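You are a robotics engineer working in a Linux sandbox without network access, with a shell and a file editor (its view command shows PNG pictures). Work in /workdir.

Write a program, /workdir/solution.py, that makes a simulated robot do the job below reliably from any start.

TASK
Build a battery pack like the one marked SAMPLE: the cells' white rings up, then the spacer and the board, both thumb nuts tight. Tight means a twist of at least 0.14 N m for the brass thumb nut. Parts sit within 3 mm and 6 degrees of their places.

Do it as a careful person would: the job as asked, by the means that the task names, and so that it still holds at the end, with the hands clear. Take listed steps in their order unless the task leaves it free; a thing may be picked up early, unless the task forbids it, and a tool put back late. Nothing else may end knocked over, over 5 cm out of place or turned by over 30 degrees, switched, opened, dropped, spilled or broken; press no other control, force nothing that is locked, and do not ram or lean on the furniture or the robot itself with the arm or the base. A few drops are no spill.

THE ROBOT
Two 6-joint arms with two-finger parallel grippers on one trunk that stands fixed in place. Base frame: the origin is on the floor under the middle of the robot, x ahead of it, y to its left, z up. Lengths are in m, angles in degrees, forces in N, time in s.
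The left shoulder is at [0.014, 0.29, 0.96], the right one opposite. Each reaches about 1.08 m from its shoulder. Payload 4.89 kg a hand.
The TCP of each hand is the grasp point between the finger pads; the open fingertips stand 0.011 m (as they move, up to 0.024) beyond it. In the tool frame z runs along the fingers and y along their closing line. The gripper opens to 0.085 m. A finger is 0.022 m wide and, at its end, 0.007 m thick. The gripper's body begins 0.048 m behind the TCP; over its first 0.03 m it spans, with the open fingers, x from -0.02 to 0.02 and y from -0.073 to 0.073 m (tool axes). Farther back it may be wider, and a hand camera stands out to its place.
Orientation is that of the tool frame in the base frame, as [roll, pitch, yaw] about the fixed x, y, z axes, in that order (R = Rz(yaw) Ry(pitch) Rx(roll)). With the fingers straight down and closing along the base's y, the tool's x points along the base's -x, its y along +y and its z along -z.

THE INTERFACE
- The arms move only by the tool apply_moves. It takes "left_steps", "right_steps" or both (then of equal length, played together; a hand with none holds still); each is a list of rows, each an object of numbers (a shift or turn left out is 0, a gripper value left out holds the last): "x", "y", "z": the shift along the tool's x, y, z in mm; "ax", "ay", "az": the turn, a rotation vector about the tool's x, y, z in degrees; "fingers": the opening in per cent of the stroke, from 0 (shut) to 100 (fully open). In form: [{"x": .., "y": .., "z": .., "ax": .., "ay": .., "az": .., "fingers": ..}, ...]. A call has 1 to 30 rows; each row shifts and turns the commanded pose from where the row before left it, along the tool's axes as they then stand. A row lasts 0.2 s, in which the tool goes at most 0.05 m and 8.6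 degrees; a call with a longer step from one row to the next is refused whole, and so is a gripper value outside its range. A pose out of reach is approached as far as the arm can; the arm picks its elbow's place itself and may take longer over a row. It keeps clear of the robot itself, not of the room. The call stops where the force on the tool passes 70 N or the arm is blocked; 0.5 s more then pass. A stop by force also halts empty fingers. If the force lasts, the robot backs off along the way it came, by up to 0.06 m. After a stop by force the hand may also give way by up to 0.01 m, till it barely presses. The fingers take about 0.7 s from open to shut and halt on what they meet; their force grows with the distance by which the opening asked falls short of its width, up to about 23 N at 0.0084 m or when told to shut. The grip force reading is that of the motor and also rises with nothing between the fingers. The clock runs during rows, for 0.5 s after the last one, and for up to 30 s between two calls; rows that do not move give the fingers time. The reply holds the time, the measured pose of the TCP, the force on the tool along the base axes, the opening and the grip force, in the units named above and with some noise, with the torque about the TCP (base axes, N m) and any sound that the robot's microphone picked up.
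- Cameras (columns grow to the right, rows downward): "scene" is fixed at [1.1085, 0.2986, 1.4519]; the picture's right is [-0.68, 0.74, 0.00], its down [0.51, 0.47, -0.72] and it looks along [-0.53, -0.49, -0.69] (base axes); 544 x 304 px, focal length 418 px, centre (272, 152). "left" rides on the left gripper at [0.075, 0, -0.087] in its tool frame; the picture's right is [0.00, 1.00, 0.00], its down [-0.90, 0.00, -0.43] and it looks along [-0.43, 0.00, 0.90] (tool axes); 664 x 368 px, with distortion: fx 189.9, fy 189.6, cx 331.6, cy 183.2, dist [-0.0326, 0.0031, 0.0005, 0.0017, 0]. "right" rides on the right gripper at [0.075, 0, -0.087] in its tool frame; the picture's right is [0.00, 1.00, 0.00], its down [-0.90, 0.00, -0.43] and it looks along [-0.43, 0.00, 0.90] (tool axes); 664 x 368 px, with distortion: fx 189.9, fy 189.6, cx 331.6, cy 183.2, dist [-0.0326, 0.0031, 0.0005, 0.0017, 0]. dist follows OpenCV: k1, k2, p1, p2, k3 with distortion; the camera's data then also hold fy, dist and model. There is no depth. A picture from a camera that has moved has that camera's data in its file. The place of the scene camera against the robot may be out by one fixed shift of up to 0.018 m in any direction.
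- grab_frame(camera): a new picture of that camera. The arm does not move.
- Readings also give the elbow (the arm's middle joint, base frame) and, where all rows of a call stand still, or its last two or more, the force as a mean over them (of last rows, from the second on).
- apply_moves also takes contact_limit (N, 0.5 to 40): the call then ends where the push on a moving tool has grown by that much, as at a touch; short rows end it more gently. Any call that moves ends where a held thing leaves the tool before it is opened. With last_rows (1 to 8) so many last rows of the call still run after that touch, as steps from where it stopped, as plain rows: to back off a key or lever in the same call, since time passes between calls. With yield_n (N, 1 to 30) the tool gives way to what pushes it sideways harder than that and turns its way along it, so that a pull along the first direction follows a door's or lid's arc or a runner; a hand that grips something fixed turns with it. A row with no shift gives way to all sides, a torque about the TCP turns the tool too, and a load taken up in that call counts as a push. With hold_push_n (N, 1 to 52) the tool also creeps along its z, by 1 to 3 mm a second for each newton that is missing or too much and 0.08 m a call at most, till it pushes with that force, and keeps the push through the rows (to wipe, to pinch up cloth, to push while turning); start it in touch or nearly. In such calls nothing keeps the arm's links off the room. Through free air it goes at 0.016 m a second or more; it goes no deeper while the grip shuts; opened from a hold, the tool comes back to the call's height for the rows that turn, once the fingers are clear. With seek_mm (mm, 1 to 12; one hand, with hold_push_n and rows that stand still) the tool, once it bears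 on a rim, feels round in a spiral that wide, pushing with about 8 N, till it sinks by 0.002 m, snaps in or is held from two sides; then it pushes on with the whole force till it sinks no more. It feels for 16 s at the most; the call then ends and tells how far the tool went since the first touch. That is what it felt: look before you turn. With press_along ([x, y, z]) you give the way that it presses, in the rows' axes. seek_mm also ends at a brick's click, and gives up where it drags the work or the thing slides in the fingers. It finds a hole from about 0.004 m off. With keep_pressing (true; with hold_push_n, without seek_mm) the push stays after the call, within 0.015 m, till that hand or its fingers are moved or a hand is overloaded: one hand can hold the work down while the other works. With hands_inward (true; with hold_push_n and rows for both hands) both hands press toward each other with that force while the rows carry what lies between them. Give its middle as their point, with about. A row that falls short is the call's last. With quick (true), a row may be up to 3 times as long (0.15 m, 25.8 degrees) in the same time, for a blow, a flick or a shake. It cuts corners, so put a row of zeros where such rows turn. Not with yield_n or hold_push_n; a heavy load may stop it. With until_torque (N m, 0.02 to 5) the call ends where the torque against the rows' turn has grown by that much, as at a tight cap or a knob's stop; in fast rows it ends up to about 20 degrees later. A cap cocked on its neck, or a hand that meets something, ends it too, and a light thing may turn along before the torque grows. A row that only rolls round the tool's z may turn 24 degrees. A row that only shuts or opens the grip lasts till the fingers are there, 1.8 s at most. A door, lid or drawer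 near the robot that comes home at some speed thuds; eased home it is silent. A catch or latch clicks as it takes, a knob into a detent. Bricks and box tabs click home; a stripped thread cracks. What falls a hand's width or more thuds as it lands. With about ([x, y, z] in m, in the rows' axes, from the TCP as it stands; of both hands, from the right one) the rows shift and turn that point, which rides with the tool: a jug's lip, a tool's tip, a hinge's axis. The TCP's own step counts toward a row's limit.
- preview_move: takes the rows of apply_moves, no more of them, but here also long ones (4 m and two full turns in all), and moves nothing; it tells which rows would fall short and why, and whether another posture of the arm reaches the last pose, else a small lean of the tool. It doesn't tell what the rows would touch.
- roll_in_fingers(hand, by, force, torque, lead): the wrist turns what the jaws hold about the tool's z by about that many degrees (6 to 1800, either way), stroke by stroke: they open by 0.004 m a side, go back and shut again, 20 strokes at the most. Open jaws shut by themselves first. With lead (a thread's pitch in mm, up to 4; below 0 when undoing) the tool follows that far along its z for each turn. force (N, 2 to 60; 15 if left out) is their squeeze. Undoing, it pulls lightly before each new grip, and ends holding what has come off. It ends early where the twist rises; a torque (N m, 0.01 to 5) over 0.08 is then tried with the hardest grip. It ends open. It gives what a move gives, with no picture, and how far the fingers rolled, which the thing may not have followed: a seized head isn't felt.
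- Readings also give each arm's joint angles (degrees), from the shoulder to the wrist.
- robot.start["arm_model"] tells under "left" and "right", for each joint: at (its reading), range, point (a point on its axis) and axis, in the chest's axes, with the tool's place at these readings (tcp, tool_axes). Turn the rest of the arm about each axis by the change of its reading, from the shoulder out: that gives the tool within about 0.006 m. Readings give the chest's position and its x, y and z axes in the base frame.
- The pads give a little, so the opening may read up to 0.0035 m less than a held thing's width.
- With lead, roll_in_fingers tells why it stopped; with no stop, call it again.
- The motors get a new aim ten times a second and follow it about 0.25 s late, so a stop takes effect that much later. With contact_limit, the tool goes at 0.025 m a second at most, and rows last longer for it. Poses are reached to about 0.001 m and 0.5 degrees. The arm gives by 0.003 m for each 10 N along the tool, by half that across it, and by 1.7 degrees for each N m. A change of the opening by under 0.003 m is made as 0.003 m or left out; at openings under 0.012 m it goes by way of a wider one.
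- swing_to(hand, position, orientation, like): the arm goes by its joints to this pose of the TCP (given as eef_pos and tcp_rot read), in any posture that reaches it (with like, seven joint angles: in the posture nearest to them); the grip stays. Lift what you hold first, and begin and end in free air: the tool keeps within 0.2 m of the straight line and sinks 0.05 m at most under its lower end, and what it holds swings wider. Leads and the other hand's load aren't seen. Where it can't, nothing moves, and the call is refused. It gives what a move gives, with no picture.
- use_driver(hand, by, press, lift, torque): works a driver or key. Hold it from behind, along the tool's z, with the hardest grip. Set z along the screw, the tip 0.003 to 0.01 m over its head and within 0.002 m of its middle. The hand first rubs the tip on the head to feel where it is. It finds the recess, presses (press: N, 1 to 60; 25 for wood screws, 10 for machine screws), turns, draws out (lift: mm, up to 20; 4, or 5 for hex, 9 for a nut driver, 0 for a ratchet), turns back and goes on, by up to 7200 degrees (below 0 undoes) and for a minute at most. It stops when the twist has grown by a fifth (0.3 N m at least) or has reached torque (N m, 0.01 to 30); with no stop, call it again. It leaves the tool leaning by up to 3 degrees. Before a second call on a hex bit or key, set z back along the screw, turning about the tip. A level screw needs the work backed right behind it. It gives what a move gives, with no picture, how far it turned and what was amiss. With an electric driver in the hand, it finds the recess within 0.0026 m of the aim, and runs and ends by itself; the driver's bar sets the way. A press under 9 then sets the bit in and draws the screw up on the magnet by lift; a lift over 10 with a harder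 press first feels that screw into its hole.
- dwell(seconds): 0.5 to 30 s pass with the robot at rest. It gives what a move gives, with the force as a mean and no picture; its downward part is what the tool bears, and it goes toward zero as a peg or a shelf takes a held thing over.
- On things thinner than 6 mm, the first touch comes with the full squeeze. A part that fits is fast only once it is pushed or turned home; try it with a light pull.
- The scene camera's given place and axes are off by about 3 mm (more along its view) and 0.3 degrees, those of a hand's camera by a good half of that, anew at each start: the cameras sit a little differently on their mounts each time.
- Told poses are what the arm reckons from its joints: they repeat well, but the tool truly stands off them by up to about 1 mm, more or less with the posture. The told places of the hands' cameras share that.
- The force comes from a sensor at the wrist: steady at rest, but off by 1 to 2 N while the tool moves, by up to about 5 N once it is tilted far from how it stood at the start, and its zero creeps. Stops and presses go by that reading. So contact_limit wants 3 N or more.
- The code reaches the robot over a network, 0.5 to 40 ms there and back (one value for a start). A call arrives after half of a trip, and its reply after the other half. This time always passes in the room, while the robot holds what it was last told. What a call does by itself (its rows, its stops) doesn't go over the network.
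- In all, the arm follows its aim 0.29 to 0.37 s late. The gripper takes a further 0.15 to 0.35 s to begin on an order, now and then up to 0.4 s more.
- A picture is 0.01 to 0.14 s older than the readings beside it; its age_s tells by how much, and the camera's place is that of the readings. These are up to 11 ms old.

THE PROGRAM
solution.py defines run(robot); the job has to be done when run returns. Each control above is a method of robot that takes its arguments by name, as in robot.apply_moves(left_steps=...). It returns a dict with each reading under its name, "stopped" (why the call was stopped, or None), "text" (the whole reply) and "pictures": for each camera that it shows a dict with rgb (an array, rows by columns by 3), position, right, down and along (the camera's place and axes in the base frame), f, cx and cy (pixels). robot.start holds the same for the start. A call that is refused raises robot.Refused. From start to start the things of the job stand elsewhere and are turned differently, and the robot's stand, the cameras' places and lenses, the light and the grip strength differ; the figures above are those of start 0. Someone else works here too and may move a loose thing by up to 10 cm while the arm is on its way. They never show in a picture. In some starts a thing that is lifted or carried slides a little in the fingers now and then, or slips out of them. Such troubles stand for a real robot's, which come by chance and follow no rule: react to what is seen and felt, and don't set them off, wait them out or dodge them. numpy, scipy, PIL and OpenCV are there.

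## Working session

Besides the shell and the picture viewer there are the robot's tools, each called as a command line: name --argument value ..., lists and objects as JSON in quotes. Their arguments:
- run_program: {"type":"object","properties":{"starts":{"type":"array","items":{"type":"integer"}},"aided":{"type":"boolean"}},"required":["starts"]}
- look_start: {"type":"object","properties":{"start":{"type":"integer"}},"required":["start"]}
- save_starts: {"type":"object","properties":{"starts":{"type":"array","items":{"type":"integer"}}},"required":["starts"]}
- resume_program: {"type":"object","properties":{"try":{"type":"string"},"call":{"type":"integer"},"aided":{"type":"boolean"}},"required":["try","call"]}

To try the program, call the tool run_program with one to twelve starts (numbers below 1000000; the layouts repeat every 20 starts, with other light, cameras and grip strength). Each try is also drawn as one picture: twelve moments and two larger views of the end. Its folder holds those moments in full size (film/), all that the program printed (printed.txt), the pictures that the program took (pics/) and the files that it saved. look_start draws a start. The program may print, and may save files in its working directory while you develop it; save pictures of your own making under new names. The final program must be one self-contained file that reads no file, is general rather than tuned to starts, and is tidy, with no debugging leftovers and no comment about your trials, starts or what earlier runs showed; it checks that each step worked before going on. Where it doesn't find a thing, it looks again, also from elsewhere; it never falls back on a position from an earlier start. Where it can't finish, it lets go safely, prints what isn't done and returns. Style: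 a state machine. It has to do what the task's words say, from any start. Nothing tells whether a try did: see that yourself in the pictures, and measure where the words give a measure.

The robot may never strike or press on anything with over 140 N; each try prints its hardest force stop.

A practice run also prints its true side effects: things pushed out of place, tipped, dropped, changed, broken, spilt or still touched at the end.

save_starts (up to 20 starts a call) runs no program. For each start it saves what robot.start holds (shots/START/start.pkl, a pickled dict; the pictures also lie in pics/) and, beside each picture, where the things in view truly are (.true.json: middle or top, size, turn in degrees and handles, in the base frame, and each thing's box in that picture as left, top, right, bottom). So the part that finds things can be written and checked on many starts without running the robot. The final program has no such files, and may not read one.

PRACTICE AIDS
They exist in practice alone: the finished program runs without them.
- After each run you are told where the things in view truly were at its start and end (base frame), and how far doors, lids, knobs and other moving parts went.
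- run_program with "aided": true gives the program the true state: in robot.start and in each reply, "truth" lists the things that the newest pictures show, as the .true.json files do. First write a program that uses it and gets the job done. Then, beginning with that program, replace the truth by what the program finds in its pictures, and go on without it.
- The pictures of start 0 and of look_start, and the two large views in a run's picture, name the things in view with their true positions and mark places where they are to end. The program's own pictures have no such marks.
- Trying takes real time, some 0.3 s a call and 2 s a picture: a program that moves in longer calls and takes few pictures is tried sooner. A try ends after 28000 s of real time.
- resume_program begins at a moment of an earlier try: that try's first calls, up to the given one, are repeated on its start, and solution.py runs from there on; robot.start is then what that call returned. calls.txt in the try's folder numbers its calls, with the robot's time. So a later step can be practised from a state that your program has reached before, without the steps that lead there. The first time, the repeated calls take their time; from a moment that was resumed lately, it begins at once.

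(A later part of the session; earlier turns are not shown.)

```bash
cd /workdir; cat src/a_head.py src/b_shapes.py src/c_parts.py
```

```text
"""Build the battery pack: four cells, spacer, protection board and two thumb nuts."""
import contextlib
import itertools
from functools import cached_property, lru_cache

import cv2
import numpy as np
from scipy.spatial.transform import Rotation

MM = 0.001
EX, EY, EZ = np.eye(3)


# ---------------------------------------------------------------- poses (4 x 4 matrices)

def unit(v):
    return v / np.maximum(np.linalg.norm(v, axis=-1, keepdims=True), 1e-12)


def pose(at=(0, 0, 0), axes=np.eye(3)):
    m = np.eye(4)
    m[:3, :3], m[:3, 3] = axes, at
    return m


def shift(x=0.0, y=0.0, z=0.0):
    return pose((x, y, z))


def turn(axis, degrees):
    return pose(axes=Rotation.from_rotvec(unit(np.asarray(axis, float)) * degrees, degrees=True).as_matrix())


def twist(v):
    """The pose of a shift (m) and a rotation vector (rad)."""
    return pose(v[:3], Rotation.from_rotvec(v[3:]).as_matrix())


def untwist(m):
    return np.r_[m[:3, 3], Rotation.from_matrix(m[:3, :3]).as_rotvec()]


def inv(m):
    return pose(-m[:3, :3].T @ m[:3, 3], m[:3, :3].T)


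def carry(m, points):
    return np.asarray(points) @ m[:3, :3].T + m[:3, 3]


def frame(at, z, x):
    """The pose with this z axis whose x axis lies nearest to x."""
    z = unit(np.asarray(z, float))
    y = unit(np.cross(z, x))
    return pose(at, np.column_stack([np.cross(y, z), y, z]))


def flat(at, yaw):
    return pose(at) @ turn(EZ, yaw)


def yaw_of(m):
    return np.degrees(np.arctan2(m[1, 0], m[0, 0]))


def angle(a, b):
    return np.degrees(np.arccos(np.clip(unit(a) @ unit(b), -1, 1)))


def tilt_of(m):
    return angle(m[:3, 2], EZ)


def apart(a, b):
    """Distance (m) and angle (degrees) between two poses."""
    v = untwist(inv(a) @ b)
    return np.linalg.norm(v[:3]), np.degrees(np.linalg.norm(v[3:]))


def squared(m):
    """The pose turned about its z axis so that its y axis lies nearest to the line on which the jaws close."""
    return frame(m[:3, 3], m[:3, 2], np.cross(EY, m[:3, 2]))


def wrap(degrees, period=360):
    return (degrees + period / 2) % period - period / 2


# ---------------------------------------------------------------- shapes

class Prism:
    """An upright box or cylinder in a part's frame, given in mm; tint is the colour that sets it off."""

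    def __init__(self, x, y, half, z0, z1, tint=None, corner=0.0, bores=()):
        self.at = np.array([x, y]) * MM
        self.round = np.isscalar(half)
        self.half = np.ones(2) * half * MM
        self.z = np.array([z0, z1]) * MM
        self.tint, self.corner, self.bores = tint, corner * MM, bores

    def span(self, eye, rays):
        """Where the rays enter and leave the prism; they miss it where they leave before they enter."""
        rays = np.where(np.abs(rays) < 1e-9, 1e-9, rays)
        low = np.r_[self.at - self.half, self.z[0]]
        high = np.r_[self.at + self.half, self.z[1]]
        a, b = (low - eye) / rays, (high - eye) / rays
        enter, leave = np.minimum(a, b).max(-1), np.maximum(a, b).min(-1)
        if self.round:
            off, run = eye[:2] - self.at, rays[..., :2]
            square = (run ** 2).sum(-1)
            middle = -(run @ off) / square
            chord = middle ** 2 - (off @ off - self.half[0] ** 2) / square
            root = np.sign(chord) * np.sqrt(np.abs(chord))
            enter, leave = np.maximum(enter, middle - root), np.minimum(leave, middle + root)
        return enter, leave

    def first_hit(self, eye, rays):
        enter, leave = self.span(eye, rays)
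        start = enter
        for bore in self.bores:
            a, b = bore.span(eye, rays)
            start = np.where((a <= enter + 1e-6) & (b > enter), b + 1e-6, start)
        return np.where((start < leave) & (leave > 0), start, np.inf)

    def distance(self, points):
        """How far the points are outside the prism; below zero inside it."""
        off = np.abs(points[:, :2] - self.at)
        if self.round:
            side = np.linalg.norm(off, axis=1) - self.half[0]
        else:
            side = np.linalg.norm(np.maximum(off - self.half, 0), axis=1) + np.minimum((off - self.half).max(1), 0)
        up = np.maximum(self.z[0] - points[:, 2], points[:, 2] - self.z[1])
        return np.hypot(np.maximum(side, 0), np.maximum(up, 0)) + np.minimum(np.maximum(side, up), 0)

    def skin(self, pitch):
        """Points all over the prism's surface."""
        low, high = np.r_[self.at - self.half, self.z[0]], np.r_[self.at + self.half, self.z[1]]
        ticks = [np.linspace(a, b, int(np.ceil((b - a) / pitch)) + 1) for a, b in zip(low, high)]
        points = np.stack(np.meshgrid(*ticks), -1).reshape(-1, 3)
        points = points[(np.isclose(points, low) | np.isclose(points, high)).any(1)]
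        if self.round:
            off = points[:, :2] - self.at
            points[:, :2] = self.at + off / np.maximum(np.linalg.norm(off, axis=1, keepdims=True) / self.half[0], 1)
        return points

    def outline(self, pitch):
        """Points and outward normals around the cross-section."""
        if self.round:
            a = np.linspace(0, 2 * np.pi, max(16, int(2 * np.pi * self.half[0] / pitch)), endpoint=False)
            normals = np.column_stack([np.cos(a), np.sin(a)])
            return self.at + normals * self.half[0], normals
        points, normals = [], []
        for n in np.array([[1., 0], [-1, 0], [0, 1], [0, -1]]):
            side = np.abs(n[::-1])
            reach = side @ self.half - self.corner - 1.5 * MM
            s = np.linspace(-reach, reach, max(3, int(2 * reach / pitch)))
            points.append(self.at + n * self.half + np.outer(s, side))
            normals.append(np.tile(n, (len(s), 1)))
        return np.vstack(points), np.vstack(normals)

    def edges(self, eye, pitch, heights=None):
        """Points, tangents and outward directions of the edges that may bound the prism, seen from eye."""
        xy, n = self.outline(pitch)
        found = [(np.c_[xy, np.full(len(xy), z)], np.c_[-n[:, 1], n[:, 0], 0 * n[:, 0]], np.c_[n, 0 * n[:, 0]])
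                 for z in (self.z if heights is None else heights)]
        off = eye[:2] - self.at
        if heights is None and self.round and np.linalg.norm(off) > 1.5 * self.half[0]:
            zs = np.arange(self.z[0] + 1.5 * MM, self.z[1] - 1.4 * MM, pitch)
            for side in (1, -1):
                a = np.arctan2(off[1], off[0]) + side * np.arccos(self.half[0] / np.linalg.norm(off))
                out = np.array([np.cos(a), np.sin(a), 0])
                found.append((np.r_[self.at, 0] + out * self.half[0] + np.outer(zs, EZ),
                              np.tile(EZ, (len(zs), 1)), np.tile(out, (len(zs), 1))))
        return [np.vstack(column) for column in zip(*found)]


class Shape:
    """Solid prisms, and marks that the camera can tell on them: flat patches, or the upper edges of bands."""

    def __init__(self, solids, marks=(), pitch=2.0):
        self.solids, self.marks, self.pitch = solids, marks, pitch * MM
        low = np.min([np.r_[s.at - s.half, s.z[0]] for s in solids], axis=0) / MM
        high = np.max([np.r_[s.at + s.half, s.z[1]] for s in solids], axis=0) / MM
        self.hull = Prism(*(low + high)[:2] / 2, (high - low)[:2] / 2, low[2], high[2])

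    @cached_property
    def skin(self):
        return np.vstack([solid.skin(4 * MM) for solid in self.solids])

    def distance(self, points):
        return np.min([solid.distance(points) for solid in self.solids], axis=0)

    def first_hit(self, eye, rays):
        hits = self.hull.first_hit(eye, rays)
        near = np.isfinite(hits)
        hits[near] = np.min([solid.first_hit(eye, rays[near]) for solid in self.solids], axis=0)
        return hits

    def contour(self, eye, pixel):
        """The outline and the marks' borders seen from eye: points, outward directions and tints."""
        found = []
        for prism in self.solids:
            if prism.tint is None:
                continue
            for source in [prism] + [bore for bore in prism.bores if bore.tint]:
                points, tangents, _ = source.edges(eye, self.pitch, None if source is prism else prism.z)
                rays = points - eye
                across = unit(np.cross(rays, tangents))
                step = across * np.linalg.norm(rays, axis=1, keepdims=True) * pixel
                free = [np.isinf(self.first_hit(eye, rays + step * k)) for k in (0.1, 2, -0.1, -2)]
                ahead, behind = free[0] & free[1] & ~free[2], free[2] & free[3] & ~free[0]
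                keep = ahead | behind
                found.append((points[keep], np.where(ahead[:, None], across, -across)[keep], source.tint))
        for mark in self.marks:
            points, tangents, out = mark.edges(eye, self.pitch * 0.7, mark.z[1:])
            band = mark.z[0] < mark.z[1]
            out = np.tile(EZ, (len(out), 1)) if band else out
            rays = points - eye
            across = unit(np.cross(rays, tangents))
            facing = (across * out).sum(1)
            across *= np.sign(facing)[:, None]
            near = 1 - 1.5 * MM / np.linalg.norm(rays, axis=1)
            keep = np.abs(facing) > 0.3
            for k in (-1.2 * MM, 0, 1.2 * MM):
                keep &= self.first_hit(eye, rays + out * k) > near
            found.append((points[keep], across[keep], mark.tint))
        return (np.vstack([f[0] for f in found]), np.vstack([f[1] for f in found]),
                np.concatenate([[TINT_NAMES.index(f[2])] * len(f[0]) for f in found]).astype(int))


class Thing:
    """A shape at a pose."""

    def __init__(self, shape, where):
        self.shape, self.pose, self.at = shape, where, where[:3, 3]

    @cached_property
    def skin(self):
        return carry(self.pose, self.shape.skin)

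    @property
    def middle(self):
        return carry(self.pose, np.r_[self.shape.hull.at, self.shape.hull.z.mean()])

    def moved(self, by):
        return Thing(self.shape, by @ self.pose)

    def hides(self, eye, points, beyond=1.0):
        """Which rays from eye meet the thing before they have gone that share of the way to the points."""
        back = inv(self.pose)
        return self.shape.first_hit(carry(back, eye), (points - eye) @ back[:3, :3].T) < beyond

    def gap(self, others, enough=0.04):
        """The distance to the nearest of the other things, or enough if that is less."""
        points = carry(inv(self.pose), np.vstack([np.zeros((0, 3))] + [other.skin for other in others]))
        return self.shape.distance(points[self.shape.hull.distance(points) < enough]).min(initial=enough)


# ---------------------------------------------------------------- the parts (mm)

# Mixes of red, green and blue that are higher on a surface than around it.
TINTS = {
    "dark": (-0.33, -0.33, -0.33),
    "bright": (0.33, 0.33, 0.33),
    "blue": (-1.0, 0.0, 0.75),
    "green": (-0.8, 0.9, -0.35),
    "tinned": (0.9, 0.0, 0.1),
    "gold": (1.0, 0.0, -0.2),
    "brass": (0.6, 0.25, -0.85),
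    "orange": (0.9, -0.2, -0.7),
    "slate": (-1.5, 0.0, 1.5),
}
TINT_NAMES = list(TINTS)

# Long parts lie along their x axis; z is up when they sit in the pack.
CUPS = (36, 12, -12, -36)
STUDS = (-62, 62)
PLATE_TOP, CUP_TOP, POST_TOP, CELL_TOP, STUD_TOP = 6, 18, 48, 71, 84
NUT_HOME = 79
PAD_HALF = 11

DOWN = pose(axes=np.diag([-1.0, 1.0, -1.0]))


class Part(Shape):
    """A kind of part.

    paint, half, level: its colour, its half size, and the height of that patch over the work board.
    origin: the height of its origin under that patch. rest: how high its rests carry it.
    width: what the jaws close on.
    mouth, home: how far over its seat it first meets the pack, and where a push (N) leaves it."""

    name = paint = half = level = origin = width = mouth = None
    rest, home, push, round = 0, 0, 10, False
    slack = (10, 10, 8, 12, 8, 8)
    yaws = range(0, 180, 10)

    def guesses(self, patch):
        """The poses that a patch of its paint may stand for."""
        return [patch @ shift(z=-self.origin * MM)]

    def refine(self, where, views, cover):
        return fit(self, views, where, self.slack, cover=cover)

    def study(self, where, views, cover):
        """The fit to several close views."""
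        return self.refine(where, views, cover)

    def pinches(self, where):
        """Ways to grip it, as (cost, pose of the tool with its origin between the fingertips)."""
        raise NotImplementedError

    def lies(self):
        """Ways to lay it down, as turns from its own axes, the best first."""
        return [np.eye(4)]


class Base(Part):
    name, paint, half, level, origin, width = "base", "base", (74, 30), 4, 5, 24

    def __init__(self):
        cups = [Prism(x, 0, 12.2, PLATE_TOP, CUP_TOP, "dark", bores=[Prism(x, 0, 9.8, PLATE_TOP, 20)]) for x in CUPS]
        posts = [Prism(x, 0, 5.6, PLATE_TOP, POST_TOP, "dark") for x in STUDS]
        studs = [Prism(x, 0, 2.5, POST_TOP, STUD_TOP) for x in STUDS]
        feet = [Prism(0, 0, (66, 22), 0, 2.2)]
        super().__init__([Prism(0, 0, (74, 30), 2.2, PLATE_TOP, "dark", corner=5)] + cups + posts + studs + feet,
                         [Prism(x, 0, 4.6, 7, 7, "bright") for x in CUPS])

    def pinches(self, where):
        for yaw, pitch, roll in itertools.product((0, 180), (0, -10, 10, -20, 20), (0, -6, 6)):
            height = PLATE_TOP + 2 + PAD_HALF * np.sin(np.radians(abs(pitch))) + 0.3 * abs(roll)
            yield (abs(pitch) + 3 * abs(roll),
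                   where @ flat((0, 0, height * MM), yaw) @ DOWN @ turn(EY, pitch) @ turn(EX, roll))


class Strip(Part):
    """A long flat part, gripped across; depth is where the fingertips go, from its underside."""

    half, width, depth = (72, 15), 30, None

    def pinches(self, where):
        along = where[:3, 0]
        level = frame(where[:3, 3], EZ - along * along[2], along)
        for yaw, x, pitch in itertools.product((0, 180), (0, -12, 12, -24, 24), (0, -15, 15)):
            height = self.depth - self.half[1] * abs(where[2, 1]) + PAD_HALF * np.sin(np.radians(abs(pitch))) / 2
            yield abs(x) / 2 + 2 * abs(pitch), level @ flat((x * MM, 0, height * MM), yaw) @ DOWN @ turn(EY, pitch)


class Spacer(Strip):
    name, paint, level, origin, depth = "spacer", "spacer", 12, 7, 1
    mouth = STUD_TOP - POST_TOP

    def __init__(self):
        holes = [Prism(x, 0, 10, -1, 9, "blue") for x in CUPS]
        bosses = [Prism(x, 0, 7.2, 8, 23, "blue") for x in STUDS]
        super().__init__([Prism(0, 0, self.half, 0, 8, "blue", corner=1, bores=holes)] + bosses,
                         [Prism(x, 0, 2.9, 23, 23, "dark") for x in STUDS])


class Board(Strip):
    name, paint, level, origin, depth = "board", "board", 12, 2, -2.5
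    rest, mouth, push = 10, STUD_TOP - CELL_TOP, 6

    def __init__(self):
        rings = [Prism(x, 0, 7.1, 2, 2, "gold") for x in STUDS]
        pads = [Prism(x, 0, (4.6, 6.6), 2, 2, "tinned", corner=0.5) for x in (CUPS[0], CUPS[-1])]
        super().__init__([Prism(0, 0, self.half, 0.7, 2, "green"), Prism(0, 0, (7, 16), 2, 8)], rings + pads)


class Sample(Part):
    """The finished pack, known by its board."""

    name, paint, half, level, origin = "sample", "board", (66, 15), CELL_TOP + 2, CELL_TOP + 2
    slack = (10, 10, 8, 0.5, 0.5, 8)

    def __init__(self):
        top = self.level
        pads = [Prism(x, 0, (4.6, 6.6), top, top, "tinned", corner=0.5) for x in (CUPS[0], CUPS[-1])]
        super().__init__([Prism(0, 0, Strip.half, top - 1.3, top, "green"), Prism(0, 0, (7, 16), top, top + 6)]
                         + [Prism(x, 0, 11.5, top, top + 12) for x in STUDS], pads)


class Cell(Part):
    """Its origin is in its middle, the white ring at +z."""

    name, paint, half, level, origin, width = "cell", "cell", (28, 9), 13, 0, 18.4
    rest, mouth, round = 3, CUP_TOP - PLATE_TOP, True
    slack = (6, 6, 6, 8, 8, 0.1)
    radius, end, ring = 9.2, 32.5, 8.5

    def __init__(self):
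        sleeve = self.end - self.ring
        super().__init__([Prism(0, 0, self.radius, -self.end, sleeve, "orange"), Prism(0, 0, self.radius, sleeve, self.end)],
                         [Prism(0, 0, self.radius, 0, sleeve, "orange")], pitch=1.5)

    def guesses(self, patch):
        return [patch @ turn(EY, 90) @ shift(z=self.ring / 2 * MM)]

    def ring_light(self, where, view):
        """How light the picture is where the ring should be."""
        towards = carry(inv(where), view.eye[:3, 3]) * (1, 1, 0)
        spots = unit(towards) * self.radius + np.outer(self.end - self.ring * np.array([0.35, 0.5, 0.65]), EZ)
        return view.colours(view.project(carry(where, spots * MM)))[:, 0].mean()

    def refine(self, where, views, cover):
        turned = where @ shift(z=-self.ring * MM) @ turn(EX, 180)
        fits = [fit(self, views, guess, self.slack, cover=cover) for guess in (where, turned)]
        abeam = min(views, key=lambda view: abs(unit(view.eye[:3, 3] - where[:3, 3]) @ where[:3, 2]))
        return max(fits, key=lambda found: self.ring_light(found.pose, abeam))

    def pinches(self, where):
        axis = where[:3, 2]
        level = frame(where[:3, 3], EZ - axis * axis[2], axis)
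        for yaw, x, pitch in itertools.product((0, 180), (-15, -9, -21), (0, -15, 15)):
            height = -5 + PAD_HALF * np.sin(np.radians(abs(pitch))) / 2
            yield abs(x + 15) + abs(pitch), level @ flat((x * MM, 0, height * MM), yaw) @ DOWN @ turn(EY, pitch)

    def lies(self):
        return [turn(EY, side * slope) for slope in (90, 60, 45) for side in (1, -1)]


class Nut(Part):
    """Its origin is in its middle, the hub at -z."""

    name, paint, half, level, origin, width = "nut", "nut", (9, 9), 6, 3, 21.2
    mouth, home, push, round = STUD_TOP + 6 - NUT_HOME, 5, 5, True
    slack = (5, 5, 6, 15, 15, 0.1)
    yaws = range(0, 90, 45)
    wheel = (-3, 6)

    def __init__(self):
        super().__init__([Prism(0, 0, self.width / 2, *self.wheel, "brass"), Prism(0, 0, 6, -6, self.wheel[0], "brass")],
                         [Prism(0, 0, 2.6, z, z, "dark") for z in (6, -6)], pitch=1.0)

    def guesses(self, patch):
        upright = patch @ shift(z=-self.origin * MM)
        stances = ([(0, 0), (0, 180)] + [(yaw, 30) for yaw in range(0, 360, 90)]
                   + [(yaw, 90) for yaw in range(0, 360, 45)])
        return [upright @ turn(EZ, yaw) @ turn(EY, tilt) for yaw, tilt in stances]

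    def other_way(self, where):
        """The pose with the wheel in the same place and the hub on its other side."""
        return where @ shift(z=sum(self.wheel) * MM) @ turn(EX, 180)

    def hub_down(self, where):
        """The pose with the hub under the wheel. A small tilt shows too poorly to be believed."""
        where = where if where[2, 2] > 0 else self.other_way(where)
        return where if tilt_of(where) > 14 else pose(where[:3, 3])

    def roughness(self, where, view):
        """How unevenly the top face is shaded: it is smooth unless the hub stands on it."""
        ring = Prism(0, 0, 1, 0, 0).outline(MM / 4)[0] / MM
        spots = np.vstack([np.c_[ring * radius, np.full(len(ring), self.wheel[1])] for radius in np.linspace(4.5, 8, 4)])
        light = view.colours(view.project(carry(where, spots * MM)))[:, :2].mean(1)
        return (light - spots @ np.linalg.lstsq(spots, light, rcond=None)[0]).std() / light.mean()

    def refine(self, where, views, cover):
        found = super().refine(where, views, cover)
        if abs(found.pose[2, 2]) > 0.75:
            found.pose = self.hub_down(found.pose)
        return found

    def study(self, where, views, cover):
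        guesses = [where, self.other_way(where)] + self.guesses(pose(where[:3, 3] + self.origin * MM * EZ))
        found = max((fit(self, views, guess, self.slack, (9, 6, 4, 3, 2, 1.5), cover) for guess in guesses),
                    key=lambda each: each.share + 0.02 * abs(each.pose[2, 2]))
        if abs(found.pose[2, 2]) > 0.75:
            found.pose = self.hub_down(found.pose)
            roughness = [self.roughness(found.pose, view) for view in views if view.sees(found.pose[None, :3, 3], cover)[0]]
            if np.median(roughness or [0]) > 0.045:
                found.pose = self.other_way(found.pose)
        return found

    def pinches(self, where):
        tilt, middle = tilt_of(where), carry(where, EZ * np.mean(self.wheel) * MM)
        if tilt < 8:
            stances = [(abs(pitch), yaw, pitch) for yaw in range(0, 360, 15) for pitch in (0, -12, 12, -24, 24)]
        else:
            way = np.degrees(np.arctan2(where[1, 2], where[0, 2]))
            yaws = [way] if tilt < 170 else range(0, 360, 30)
            leans = [lean for lean in (tilt, 50, 40, 30, 15, 0) if lean <= min(tilt, 50)]
            stances = [(min(tilt, 50) - lean, yaw + 90 - 90 * side, side * lean)
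                       for yaw in yaws for lean in leans for side in (1, -1)]
        lowest = Thing(self, where).skin[:, 2].min()
        for cost, yaw, pitch in stances:
            # Leaning pads slide up along their width till their lower corner is off the ground.
            pinch = flat(middle, yaw) @ DOWN @ turn(EY, pitch) @ shift(z=(3.5 if tilt < 8 else 5.5) * MM)
            slope = pinch[2, 0]
            short = max(0.0, lowest + 1.2 * MM - pinch[2, 3] + PAD_HALF * MM * abs(slope))
            aside = np.clip(short / slope, -7 * MM, 7 * MM) if pitch else 0.0
            yield cost, shift(z=short - aside * slope) @ pinch @ shift(aside)

    def lies(self):
        """Up to 60 degrees it falls onto its hub; one that lies upside down is first stood on its rim."""
        return [turn(EY, side * slope) for slope in (0, 15, 30, 45, 60, 90, 100, 108) for side in (1, -1)]


BASE, SPACER, BOARD, SAMPLE, CELL, NUT = Base(), Spacer(), Board(), Sample(), Cell(), Nut()
NUT_TRAVEL = Shape([Prism(0, 0, 13, -6, 8 + NUT.home)])
PACK = Shape([Prism(0, 0, (75, 31), 0, 8), Prism(0, 0, (74, 16), 8, 87)])

# The places of the parts on the base, in the order of the work.
SEATS = ([Thing(CELL, shift(x * MM, 0, (PLATE_TOP + CELL.end) * MM)) for x in CUPS]
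         + [Thing(SPACER, shift(z=POST_TOP * MM)), Thing(BOARD, shift(z=CELL_TOP * MM))]
         + [Thing(NUT, shift(x * MM, 0, NUT_HOME * MM)) for x in STUDS])

# The work board: x points away from the robot, z = 0 is its top.
BENCH_HALF, BENCH_THICK = (120, 300), 8
BENCH = Shape([Prism(0, 0, BENCH_HALF, -BENCH_THICK, 0, "slate", corner=12)], pitch=6.0)
BENCH_RESTS = Shape([Prism(x, y, (11, 4), 0, 10) for x in (-66, 0) for y in (-229, -151)]
                    + [Prism(-35, y, (20, 11), 0, 4) for y in (110, 160, 210, 260)])


def fingertip(opening):
    """How far the fingertips stand beyond the TCP."""
    return np.interp(opening, (0.018, 0.03, 0.045, 0.06, 0.075, 0.085), (24.3, 23.6, 22.0, 19.3, 15.0, 11.0)) * MM


def hand_front(opening):
    """What the hand hides from its camera, in the tool frame."""
    half, tip = opening / MM / 2, fingertip(opening) / MM
    inner = min(half, 11)
    return Shape([Prism(0, side * (half + 5.5), (11.5, 6), tip - 40, tip + 0.5) for side in (1, -1)]
                 + [Prism(0, side * (inner + 75) / 2, (20, (75 - inner) / 2), -80, tip - 35) for side in (1, -1)]
                 + [Prism(0, 0, (22, 45), -80, -46)])


@lru_cache(maxsize=32)
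def hand_body(opening):
    """The fingers, their links, the gripper's body and the camera, in the tool frame."""
    half, tip = opening / MM / 2, fingertip(opening) / MM
    links = ((PAD_HALF, 7.5, 14, 0), (PAD_HALF, 13, 38, 14), (20, 30, 55, 38))
    fingers = [Prism(0, side * (half + thick / 2), (wide, thick / 2), tip - back, tip - front)
               for side in (1, -1) for wide, thick, back, front in links]
    return Shape(fingers + [Prism(0, 0, (20, 73), -80, -30), Prism(0, 0, 42, -260, -80),
                            Prism(-42, 0, (13, 18), -115, -80), Prism(70, 0, (28, 15), -115, -82)])
```

```bash
cd /workdir; cat src/d_vision.py src/e_arm.py
```

```text
# ---------------------------------------------------------------- pictures and model fitting

# Shares of a contour that the pictures have to bear out.
SURE, LIKELY, DOUBTFUL = 0.85, 0.68, 0.5


class View:
    """One picture; that of a hand camera comes with the pose of the tool and the opening at that time."""

    def __init__(self, camera, picture, tool=np.eye(4), opening=None):
        self.camera, self.tool = camera, tool
        self.blinds = [] if opening is None else [Thing(hand_front(opening), self.tool)]
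        rgb = picture["rgb"].astype(np.float32) * camera.balance
        self.rgb = cv2.GaussianBlur(rgb / max(np.percentile(rgb[:240:4, ::4].mean(2), 80), 20.0), (0, 0), 0.6)

    @property
    def eye(self):
        return self.tool @ self.camera.mount

    def project(self, points):
        return self.camera.project(carry(inv(self.eye), points))

    def sees(self, points, cover=()):
        """Which points lie in the picture and are not behind the hand, its load or the things in cover."""
        local = carry(inv(self.eye), points)
        uv = self.camera.project(local)
        seen = ((local[..., 2] > 0.02) & (np.abs(local[..., :2]).max(-1) < 2.3 * local[..., 2])
                & (uv > 3).all(-1) & (uv < np.array(self.rgb.shape[1::-1]) - 4).all(-1))
        for thing in [*self.blinds, *cover]:
            seen[seen] = ~thing.hides(self.eye[:3, 3], points[seen])
        return seen

    def colours(self, uv):
        grid = np.asarray(uv, np.float32)
        grid = grid if grid.ndim == 3 else grid[:, None]
        return cv2.remap(self.rgb, grid[..., 0], grid[..., 1], cv2.INTER_CUBIC,
                         borderMode=cv2.BORDER_REPLICATE).reshape(np.shape(uv)[:-1] + (3,))


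class Camera:
    """A camera: its lens, its white balance and its place on the tool (or in the room)."""

    def __init__(self, picture, tool=np.eye(4)):
        self.focal = np.array([picture["f"], picture.get("fy", picture["f"])])
        self.centre = np.array([picture["cx"], picture["cy"]])
        self.distortion = np.array(picture.get("dist", np.zeros(5)), float)
        axes = np.column_stack([picture["right"], picture["down"], picture["along"]])
        self.told_mount = inv(tool) @ pose(picture["position"], Rotation.from_matrix(axes).as_matrix())
        self.mount = self.told_mount.copy()
        lit = picture["rgb"].reshape(-1, 3).astype(np.float32)
        lit = lit[lit.mean(1) > max(np.percentile(lit.mean(1), 40), 1)]
        self.balance = 1 / np.median(lit / lit.mean(1, keepdims=True), axis=0)

    def project(self, local):
        depth = np.maximum(local[..., 2], 1e-3)
        x, y = local[..., 0] / depth, local[..., 1] / depth
        k1, k2, p1, p2, k3 = self.distortion
        r = x * x + y * y
        gain = 1 + r * (k1 + r * (k2 + r * k3))
        bent = np.stack([x * gain + 2 * p1 * x * y + p2 * (r + 2 * x * x),
                         y * gain + p1 * (r + 2 * y * y) + 2 * p2 * x * y], -1)
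        return bent * self.focal + self.centre


def find_edges(view, shape, where, reach, cover=()):
    """Search the picture across the shape's contour, up to reach pixels either way.

    Gives the contour's points in view, their pixels on the picture's edges, the normals, the tints and
    which of them were found. cover lists things that may stand in the way."""
    eye = view.eye[:3, 3]
    points, out, tints = shape.contour(carry(inv(where), eye), 1 / view.camera.focal[0])
    world, outward = carry(where, points), out @ where[:3, :3].T
    margin = outward * np.linalg.norm(world - eye, axis=1, keepdims=True) * 2 / view.camera.focal[0]
    keep = view.sees(world + margin, cover) & view.sees(world - margin, cover)
    points, world, outward, tints = points[keep], world[keep], outward[keep], tints[keep]
    if len(points) == 0:
        return points, np.zeros((0, 2)), np.zeros((0, 2)), tints, np.zeros(0, bool)
    uv = view.project(world)
    tangent = unit(view.project(world + unit(np.cross(world - eye, outward)) * 0.2 * MM) - uv)
    normal = np.column_stack([-tangent[:, 1], tangent[:, 0]])
    normal *= np.sign(((view.project(world + outward * 0.2 * MM) - uv) * normal).sum(1))[:, None]
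    steps = np.arange(-reach - 1.5, reach + 1.51, 0.5)
    line = uv[:, None] + steps[None, :, None] * normal[:, None]
    colours = sum(view.colours(line + tangent[:, None] * k) for k in (-1, 0, 1)) / 3
    profile = (colours * np.array(list(TINTS.values()))[tints][:, None]).sum(2)
    fall = profile[:, :-4] - profile[:, 4:]
    steps = steps[2:-2]
    peak = (fall[:, 1:-1] >= fall[:, :-2]) & (fall[:, 1:-1] > fall[:, 2:])
    best = np.argmax(peak * fall[:, 1:-1] * np.exp(-0.3 * (steps[1:-1] / reach) ** 2), axis=1) + 1
    row = np.arange(len(best))
    a, b, c = fall[row, best - 1], fall[row, best], fall[row, best + 1]
    found = peak[row, best - 1] & (b > 0.05)
    offset = steps[best] + 0.25 * (a - c) / np.minimum(a - 2 * b + c, -1e-9) * found
    return points, uv + normal * offset[:, None], normal, tints, found


class Fit:
    """A fitted pose, with the share of the contour that the pictures bear out and its count of points."""

    def __init__(self, where, share, count):
        self.pose, self.share, self.count = where, share, count


def fit(shape, views, guess, slack, reaches=(6, 4, 3, 2, 1.5), cover=(), mount_slack=None, prior=None):
    """Fit the shape's pose to the views.

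    slack: how far the pose may stand from prior (or guess), as three mm and three degrees in the shape's axes.
    With mount_slack (mm, degrees) the camera's place on the tool is fitted as well."""
    prior = guess if prior is None else prior
    camera = views[0].camera
    sigma = np.r_[np.array(slack[:3]) * MM, np.radians(slack[3:]), np.full(len(TINTS), 0.25)]
    state = np.r_[untwist(inv(prior) @ guess), np.zeros(len(TINTS))]
    if mount_slack:
        sigma = np.r_[sigma, np.full(3, mount_slack[0] * MM), np.full(3, np.radians(mount_slack[1]))]
        state = np.r_[state, untwist(inv(camera.told_mount) @ camera.mount)]

    def misses(x, edges):
        where = prior @ twist(x[:6])
        if mount_slack:
            camera.mount = camera.told_mount @ twist(x[-6:])
        return np.concatenate([((view.project(carry(where, points)) - uv) * normal).sum(1) + x[6:][tints]
                               for view, (points, uv, normal, tints, _) in zip(views, edges)])

    for reach in reaches:
        edges = [find_edges(view, shape, prior @ twist(state[:6]), reach, cover) for view in views]
        found = np.concatenate([e[4] for e in edges])
        if found.sum() < 8:
            return Fit(guess, 0.0, 0)
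        miss = misses(state, edges)
        slopes = np.column_stack([(misses(state + step, edges) - miss) / 1e-5 for step in np.eye(len(state)) * 1e-5])
        change = np.zeros(len(state))
        for scale in np.geomspace(reach, max(0.25 * reach, 0.35), 6):
            weight = found / (1 + ((miss + slopes @ change) / scale) ** 2) ** 2 / (0.25 * reach + 0.6) ** 2
            normal = (slopes.T * weight) @ slopes + np.diag(sigma ** -2)
            change = -np.linalg.solve(normal, (slopes.T * weight) @ miss + state / sigma ** 2)
        state = state + change
        miss = misses(state, edges)
    good = found & (np.abs(miss) < 0.8 * len({view.camera for view in views}))
    return Fit(prior @ twist(state[:6]), good.mean(), int(good.sum()))


# ---------------------------------------------------------------- finding things

def paints(rgb):
    """Which pixels have the colour of which thing."""
    light = rgb.mean(-1)
    r, g, b = np.moveaxis(rgb / (3 * np.maximum(light, 0.02)[..., None]), -1, 0)
    lit = light > 0.16
    neutral = (light > 0.45) & (np.abs(g - 0.333) < 0.02)
    return {
        "bench": neutral & (b - r > 0.032) & (b - r < 0.12),
        "table": neutral & (np.abs(b - r) <= 0.032),
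        "base": (light < 0.36) & (np.ptp(rgb, axis=-1) < 0.14),
        "spacer": lit & (b > 0.43) & (r < 0.26) & (g < 0.38),
        "board": lit & (g > 0.39) & (g - r > 0.08) & (g - b > 0.06),
        "cell": lit & (r > 0.44) & (r - g > 0.75 * (g - b)) & (r - g > 0.13),
        "nut": lit & (g - b > 0.04) & (r >= g) & (r - g <= 0.75 * (g - b)),
    }


class Plan:
    """A view laid out on a level plane: masks of the paints over a grid in the plane's own x and y."""

    def __init__(self, view, plane, half, cell, cover=()):
        self.plane = plane
        xs, ys = (np.arange(-h, h + cell / 2, cell) for h in half)
        self.grid = np.stack(np.meshgrid(xs, ys, [0.0], indexing="ij"), -1)[:, :, 0]
        self.cell, self.points = cell, carry(plane, self.grid)
        self.seen = view.sees(self.points)
        for thing in cover:
            self.seen &= ~thing.hides(view.eye[:3, 3], self.points, np.inf)
        colours = view.colours(np.clip(view.project(self.points), -5, 5000))
        self.masks = {name: mask & self.seen for name, mask in paints(colours).items()}

    def patches(self, paint, half, least, yaws=range(0, 180, 10), most=8):
        """Poses of the best-matching patches of that paint and half size (mm), the best first."""
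        mask = self.masks[paint].astype(np.float32)
        rim = 8
        size = int((np.hypot(*half) + 2 * rim) * MM / self.cell)
        x, y = np.mgrid[-size:size + 1, -size:size + 1] * self.cell / MM
        scores = []
        for yaw in np.radians(yaws):
            out = np.maximum(np.abs(x * np.cos(yaw) + y * np.sin(yaw)) - half[0],
                             np.abs(y * np.cos(yaw) - x * np.sin(yaw)) - half[1])
            inner, border = out <= 0, (out > 2) & (out <= 2 + rim)
            kernel = (inner / inner.sum() - border / border.sum()).astype(np.float32)
            scores.append(cv2.filter2D(mask, -1, kernel, borderType=cv2.BORDER_CONSTANT))
        best, which = np.max(scores, axis=0), np.argmax(scores, axis=0)
        found = []
        while len(found) < most and best.max() > least:
            peak = np.unravel_index(best.argmax(), best.shape)
            place = flat(self.grid[peak], yaws[which[peak]])
            found.append(self.plane @ place)
            best[(np.abs(carry(inv(place), self.grid)[..., :2]) < np.array(half) * 1.7 * MM).all(-1)] = 0
        return found


def find_bench(views, around, heights):
    """The work board's pose: its height is that at which the views agree on its outline."""
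    best = (0.0, None)
    for height in heights:
        plans = [Plan(view, shift(*around, height), (0.4, 0.6), 6 * MM) for view in views]
        bench, table = (sum(plan.masks[name].astype(int) for plan in plans) for name in ("bench", "table"))
        agreement = (bench * (bench - 1)).sum() / ((bench * (bench - 1 + 2 * table)).sum() + 500)
        if agreement > best[0]:
            plans[0].masks["bench"] = bench > table
            best = (agreement, plans[0])
    if best[1] is None:
        return None
    found = best[1].patches("bench", BENCH_HALF, 0.3, yaws=range(-45, 46, 3), most=1)
    return found[0] if found else None


def fit_bench(views, guess):
    found = fit(BENCH, views, guess, (10, 10, 10, 0.1, 0.1, 3), (8, 6, 4, 3, 2)).pose
    return flat(found[:3, 3], yaw_of(found))


def find_part(part, view, plane, half, cover):
    """Fits of this kind of part where the view shows its paint, within half (m) of the plane's origin."""
    plan = Plan(view, plane @ shift(z=part.level * MM), half, 2 * MM, cover)
    found = []
    for patch in plan.patches(part.paint, part.half, 0.25, part.yaws):
        if any(Thing(part, other.pose).hides(view.eye[:3, 3], patch[None, :3, 3], np.inf)[0] for other in found):
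            continue
        best = Fit(patch, 0.0, 0)
        for guess in part.guesses(patch):
            if best.share < SURE:
                best = max(best, fit(part, [view], guess, part.slack, (9, 6, 4, 3, 2), cover), key=lambda f: f.share)
        if best.share > DOUBTFUL and best.count > 30:
            found.append(part.refine(best.pose, [view], cover))
    return found


# ---------------------------------------------------------------- arms

STROKE = 0.085
SAFE_ELBOW = 14
ROW_TURN = 8.0


class Setback(Exception):
    """A step did not work out; the state machine decides how to go on."""


class Chain:
    """The joints of one arm, to tell beforehand where it reaches."""

    def __init__(self, model, chest, tool):
        self.used = [i for i, axis in enumerate(model["axis"]) if np.linalg.norm(axis) > 0.5]
        self.zero = np.radians(model["at"])[self.used]
        self.limits = np.radians(model["range"])[self.used]
        self.limits[2, 0] = np.radians(SAFE_ELBOW)
        self.points = carry(chest, model["point"])[self.used]
        self.axes = unit(np.array(model["axis"])[self.used] @ chest[:3, :3].T)
        self.tool = tool

    def forward(self, joints):
        """The tool's pose and its rates by each joint."""
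        turns = Rotation.from_rotvec(self.axes * (joints - self.zero)[:, None]).as_matrix()
        links = [np.eye(4)]
        for rotation, point in zip(turns, self.points):
            links.append(links[-1] @ pose(point - rotation @ point, rotation))
        tool = links[-1] @ self.tool
        axes = np.array([link[:3, :3] @ axis for link, axis in zip(links, self.axes)])
        points = np.array([carry(link, point) for link, point in zip(links, self.points)])
        return tool, np.vstack([np.cross(axes, tool[:3, 3] - points).T, axes.T])

    def follow(self, joints, path):
        """The joints at the end of the path, or None where the arm cannot follow it."""
        for goal in path:
            for _ in range(8):
                tool, rates = self.forward(joints)
                miss = np.r_[goal[:3, 3] - tool[:3, 3], untwist(goal @ inv(tool))[3:]]
                if np.abs(miss).max() < 1e-3:
                    break
                step = np.linalg.solve(rates.T @ rates + 1e-6 * np.eye(6), rates.T @ miss)
                joints = joints + step / max(1.0, np.abs(step).max() / 0.4)
            else:
                return None
            spare = np.degrees(np.minimum(joints - self.limits[:, 0], self.limits[:, 1] - joints))
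            if spare.min() < 2 or abs(np.sin(joints[4])) < 0.3:
                return None
        return joints


class Rig:
    """The robot with its newest readings."""

    def __init__(self, robot):
        self.robot, self.readings = robot, robot.start
        self.left, self.right = Hand(self, "left"), Hand(self, "right")
        self.left.other, self.right.other = self.right, self.left
        self.hands = (self.left, self.right)

    def call(self, control, **arguments):
        self.readings = getattr(self.robot, control)(**arguments)
        return self.readings


class Hand:
    """One arm with its gripper and camera.

    load is what it holds, in the tool frame; failures counts the setbacks with that load."""

    def __init__(self, rig, side):
        self.rig, self.side, self.other = rig, side, None
        self.load = self.gripped = None
        self.failures = 0
        self.outward = 1 if side == "left" else -1
        start = rig.readings
        chest = pose(start["chest position"], np.array(start["chest axes"]).T)
        self.chain = Chain(start["arm_model"][side], chest, self.pose)
        self.camera = Camera(start["pictures"][side], self.pose)

    def reading(self, name):
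        return np.array(self.rig.readings[f"{self.side}_{name}"], float)

    @property
    def pose(self):
        return pose(self.reading("eef_pos"), Rotation.from_euler("xyz", self.reading("tcp_rot"), degrees=True).as_matrix())

    @property
    def opening(self):
        return float(self.reading("grip_width"))

    @property
    def joints(self):
        return np.radians(self.reading("joint angles"))[self.chain.used]

    def stance(self, tool):
        """Position, lean (rotation vector, degrees) and yaw of a tool pose; the yaw is wound as the wrist winds."""
        axis = np.cross(-EZ, tool[:3, 2])
        lean = unit(axis) * angle(-EZ, tool[:3, 2])
        yaw = yaw_of(inv(twist(np.r_[0, 0, 0, np.radians(lean)])) @ tool @ DOWN)
        reach = tool[:3, 3] - 0.24 * tool[:3, 2] - self.chain.points[0]
        bearing = np.degrees(np.arctan2(reach[1], reach[0])) + 9 * self.outward
        return np.r_[tool[:3, 3], lean, bearing + wrap(yaw - bearing)]

    def line(self, start, goal, step=0.04, swing=ROW_TURN):
        """Poses from start to goal, the TCP going straight."""
        a, b = self.stance(start), self.stance(goal)
        count = int(np.ceil(max(1, np.linalg.norm(b[:3] - a[:3]) / step,
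                                np.hypot(np.linalg.norm(b[3:6] - a[3:6]) * 1.2, b[6] - a[6]) / swing)))
        return [twist(np.r_[s[:3], np.radians(s[3:6])]) @ turn(EZ, s[6]) @ DOWN for s in np.linspace(a, b, count + 1)[1:]]

    def reaches(self, *goals):
        """Whether the arm can go through these poses, one after the other, from where it is."""
        joints, at = self.joints, self.pose
        for goal in goals:
            joints, at = self.chain.follow(joints, self.line(at, goal, 0.15, 30)), goal
            if joints is None:
                return False
        return True

    def play(self, rows, **options):
        """Run rows; tells whether a touch has ended them. Any other stop is a setback."""
        for first in range(0, len(rows), 30):
            stopped = self.rig.call("apply_moves", **{self.side + "_steps": rows[first:first + 30]}, **options)["stopped"]
            for hand in self.rig.hands:
                hand.check_load()
            if stopped and not options:
                raise Setback(f"the {self.side} arm was {stopped}")
            if stopped:
                return True
        return False

    def check_load(self):
        if self.load and not self.holds(self.load.shape):
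            name, self.load = self.load.shape.name, None
            raise Setback(f"the {name} has left the {self.side} hand")

    def holds(self, part):
        return -4 < self.opening / MM - part.width < 2.5

    def rows(self, path):
        steps = [untwist(inv(a) @ b) for a, b in zip([self.pose] + path, path)]
        return [dict(zip(("x", "y", "z", "ax", "ay", "az"), np.r_[s[:3] / MM, np.degrees(s[3:])].tolist())) for s in steps]

    def move(self, *goals, opening=None, step=0.04, **options):
        """Go straight through the goals, setting the opening on the way."""
        path = []
        for goal in goals:
            at = path[-1] if path else self.pose
            if goal is goals[-1] or max(apart(at, goal) / np.array([MM, 1])) > 1:
                path += self.line(at, goal, step)
        rows = self.rows(path)
        if opening is not None:
            rows[0]["fingers"] = 100 * min(opening / STROKE, 1.0)
        return self.play(rows, **options)

    def settle(self, goal):
        """Go to the goal and take out what the joints' friction leaves."""
        self.move(goal)
        for _ in range(5):
            miss = untwist(inv(self.pose) @ goal)
            if np.linalg.norm(miss[:2]) < 0.3 * MM and np.degrees(np.linalg.norm(miss[3:])) < 0.35:
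                return
            self.move(self.pose @ twist(0.6 * miss))

    def feel(self, goal, step=0.004):
        """Go slowly to the goal or to a touch; gives the distance left."""
        self.move(goal, step=step, contact_limit=5)
        return apart(self.pose, goal)[0]

    def press(self, force, seconds, **options):
        """Push straight down."""
        self.play([{}] * int(seconds / 0.2), hold_push_n=force, press_along=(-self.pose[2, :3]).tolist(), **options)

    def roll(self, degrees, **options):
        """Turn what is between the jaws; tells why that has ended early, if it has."""
        return self.rig.call("roll_in_fingers", hand=self.side, by=degrees, **options)["stopped"]

    def grip(self, opening):
        self.play([{"fingers": 100 * min(opening / STROKE, 1.0)}])

    def take(self, thing):
        """Shut the jaws on the thing, which they centre."""
        self.grip(0)
        if not self.holds(thing.shape):
            raise Setback(f"the {self.side} hand has missed the {thing.shape.name}")
        held = inv(self.pose) @ thing.pose
        held[1, 3] = 0
        if thing.shape.round:
            held = squared(pose(held[:3, 3], frame(EZ, held[:3, 2] * (1, 0, 1), EY)[:3, :3]))
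        elif abs(held[1, 2]) < 0.13:
            held = frame(held[:3, 3], held[:3, 2] * (1, 0, 1), held[:3, 0] * (1, 0, 1))
        self.load, self.gripped, self.failures = Thing(thing.shape, held), held, 0

    def release(self, margin=14 * MM):
        self.load = None
        self.grip(self.opening + margin)

    def look(self):
        """A picture from rest; what the hand holds is measured anew in it."""
        self.play([{}, {}])
        picture = self.rig.robot.grab_frame(camera=self.side)["pictures"][self.side]
        view = View(self.camera, picture, self.pose, self.opening)
        if self.load:
            self.measure_load(view)
            view.blinds.append(self.load.moved(view.tool))
        return view

    def measure_load(self, view):
        part, guess = self.load.shape, view.tool @ self.load.pose
        found = fit(part, [view], guess, (2.5, 0.6, 1.5, 0.5, 5, 0.5), (5, 4, 3, 2, 1.5), prior=view.tool @ self.gripped)
        if found.share < SURE or apart(found.pose, guess)[0] > 1.5 * MM:
            slid = max((fit(part, [view], guess @ turn(EY, swing), (6, 1, 6, 3, 12, 2), (14, 10, 7, 5, 3, 2, 1.5))
                        for swing in (0, -12, 12)), key=lambda f: f.share)
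            if slid.share > max(found.share + 0.04, DOUBTFUL):
                found, self.gripped = slid, inv(view.tool) @ slid.pose
        if found.share > DOUBTFUL:
            self.load = Thing(part, inv(view.tool) @ found.pose)

    def facing(self, target, distance, yaw=0.0, lean=0.0):
        """The tool pose at which the camera faces target from that far; with lean 25 it looks straight down."""
        tool = turn(EZ, yaw) @ DOWN @ turn(EY, lean)
        eye = tool @ self.camera.mount
        return pose(np.asarray(target) - distance * eye[:3, 2] - eye[:3, 3], tool[:3, :3])
```

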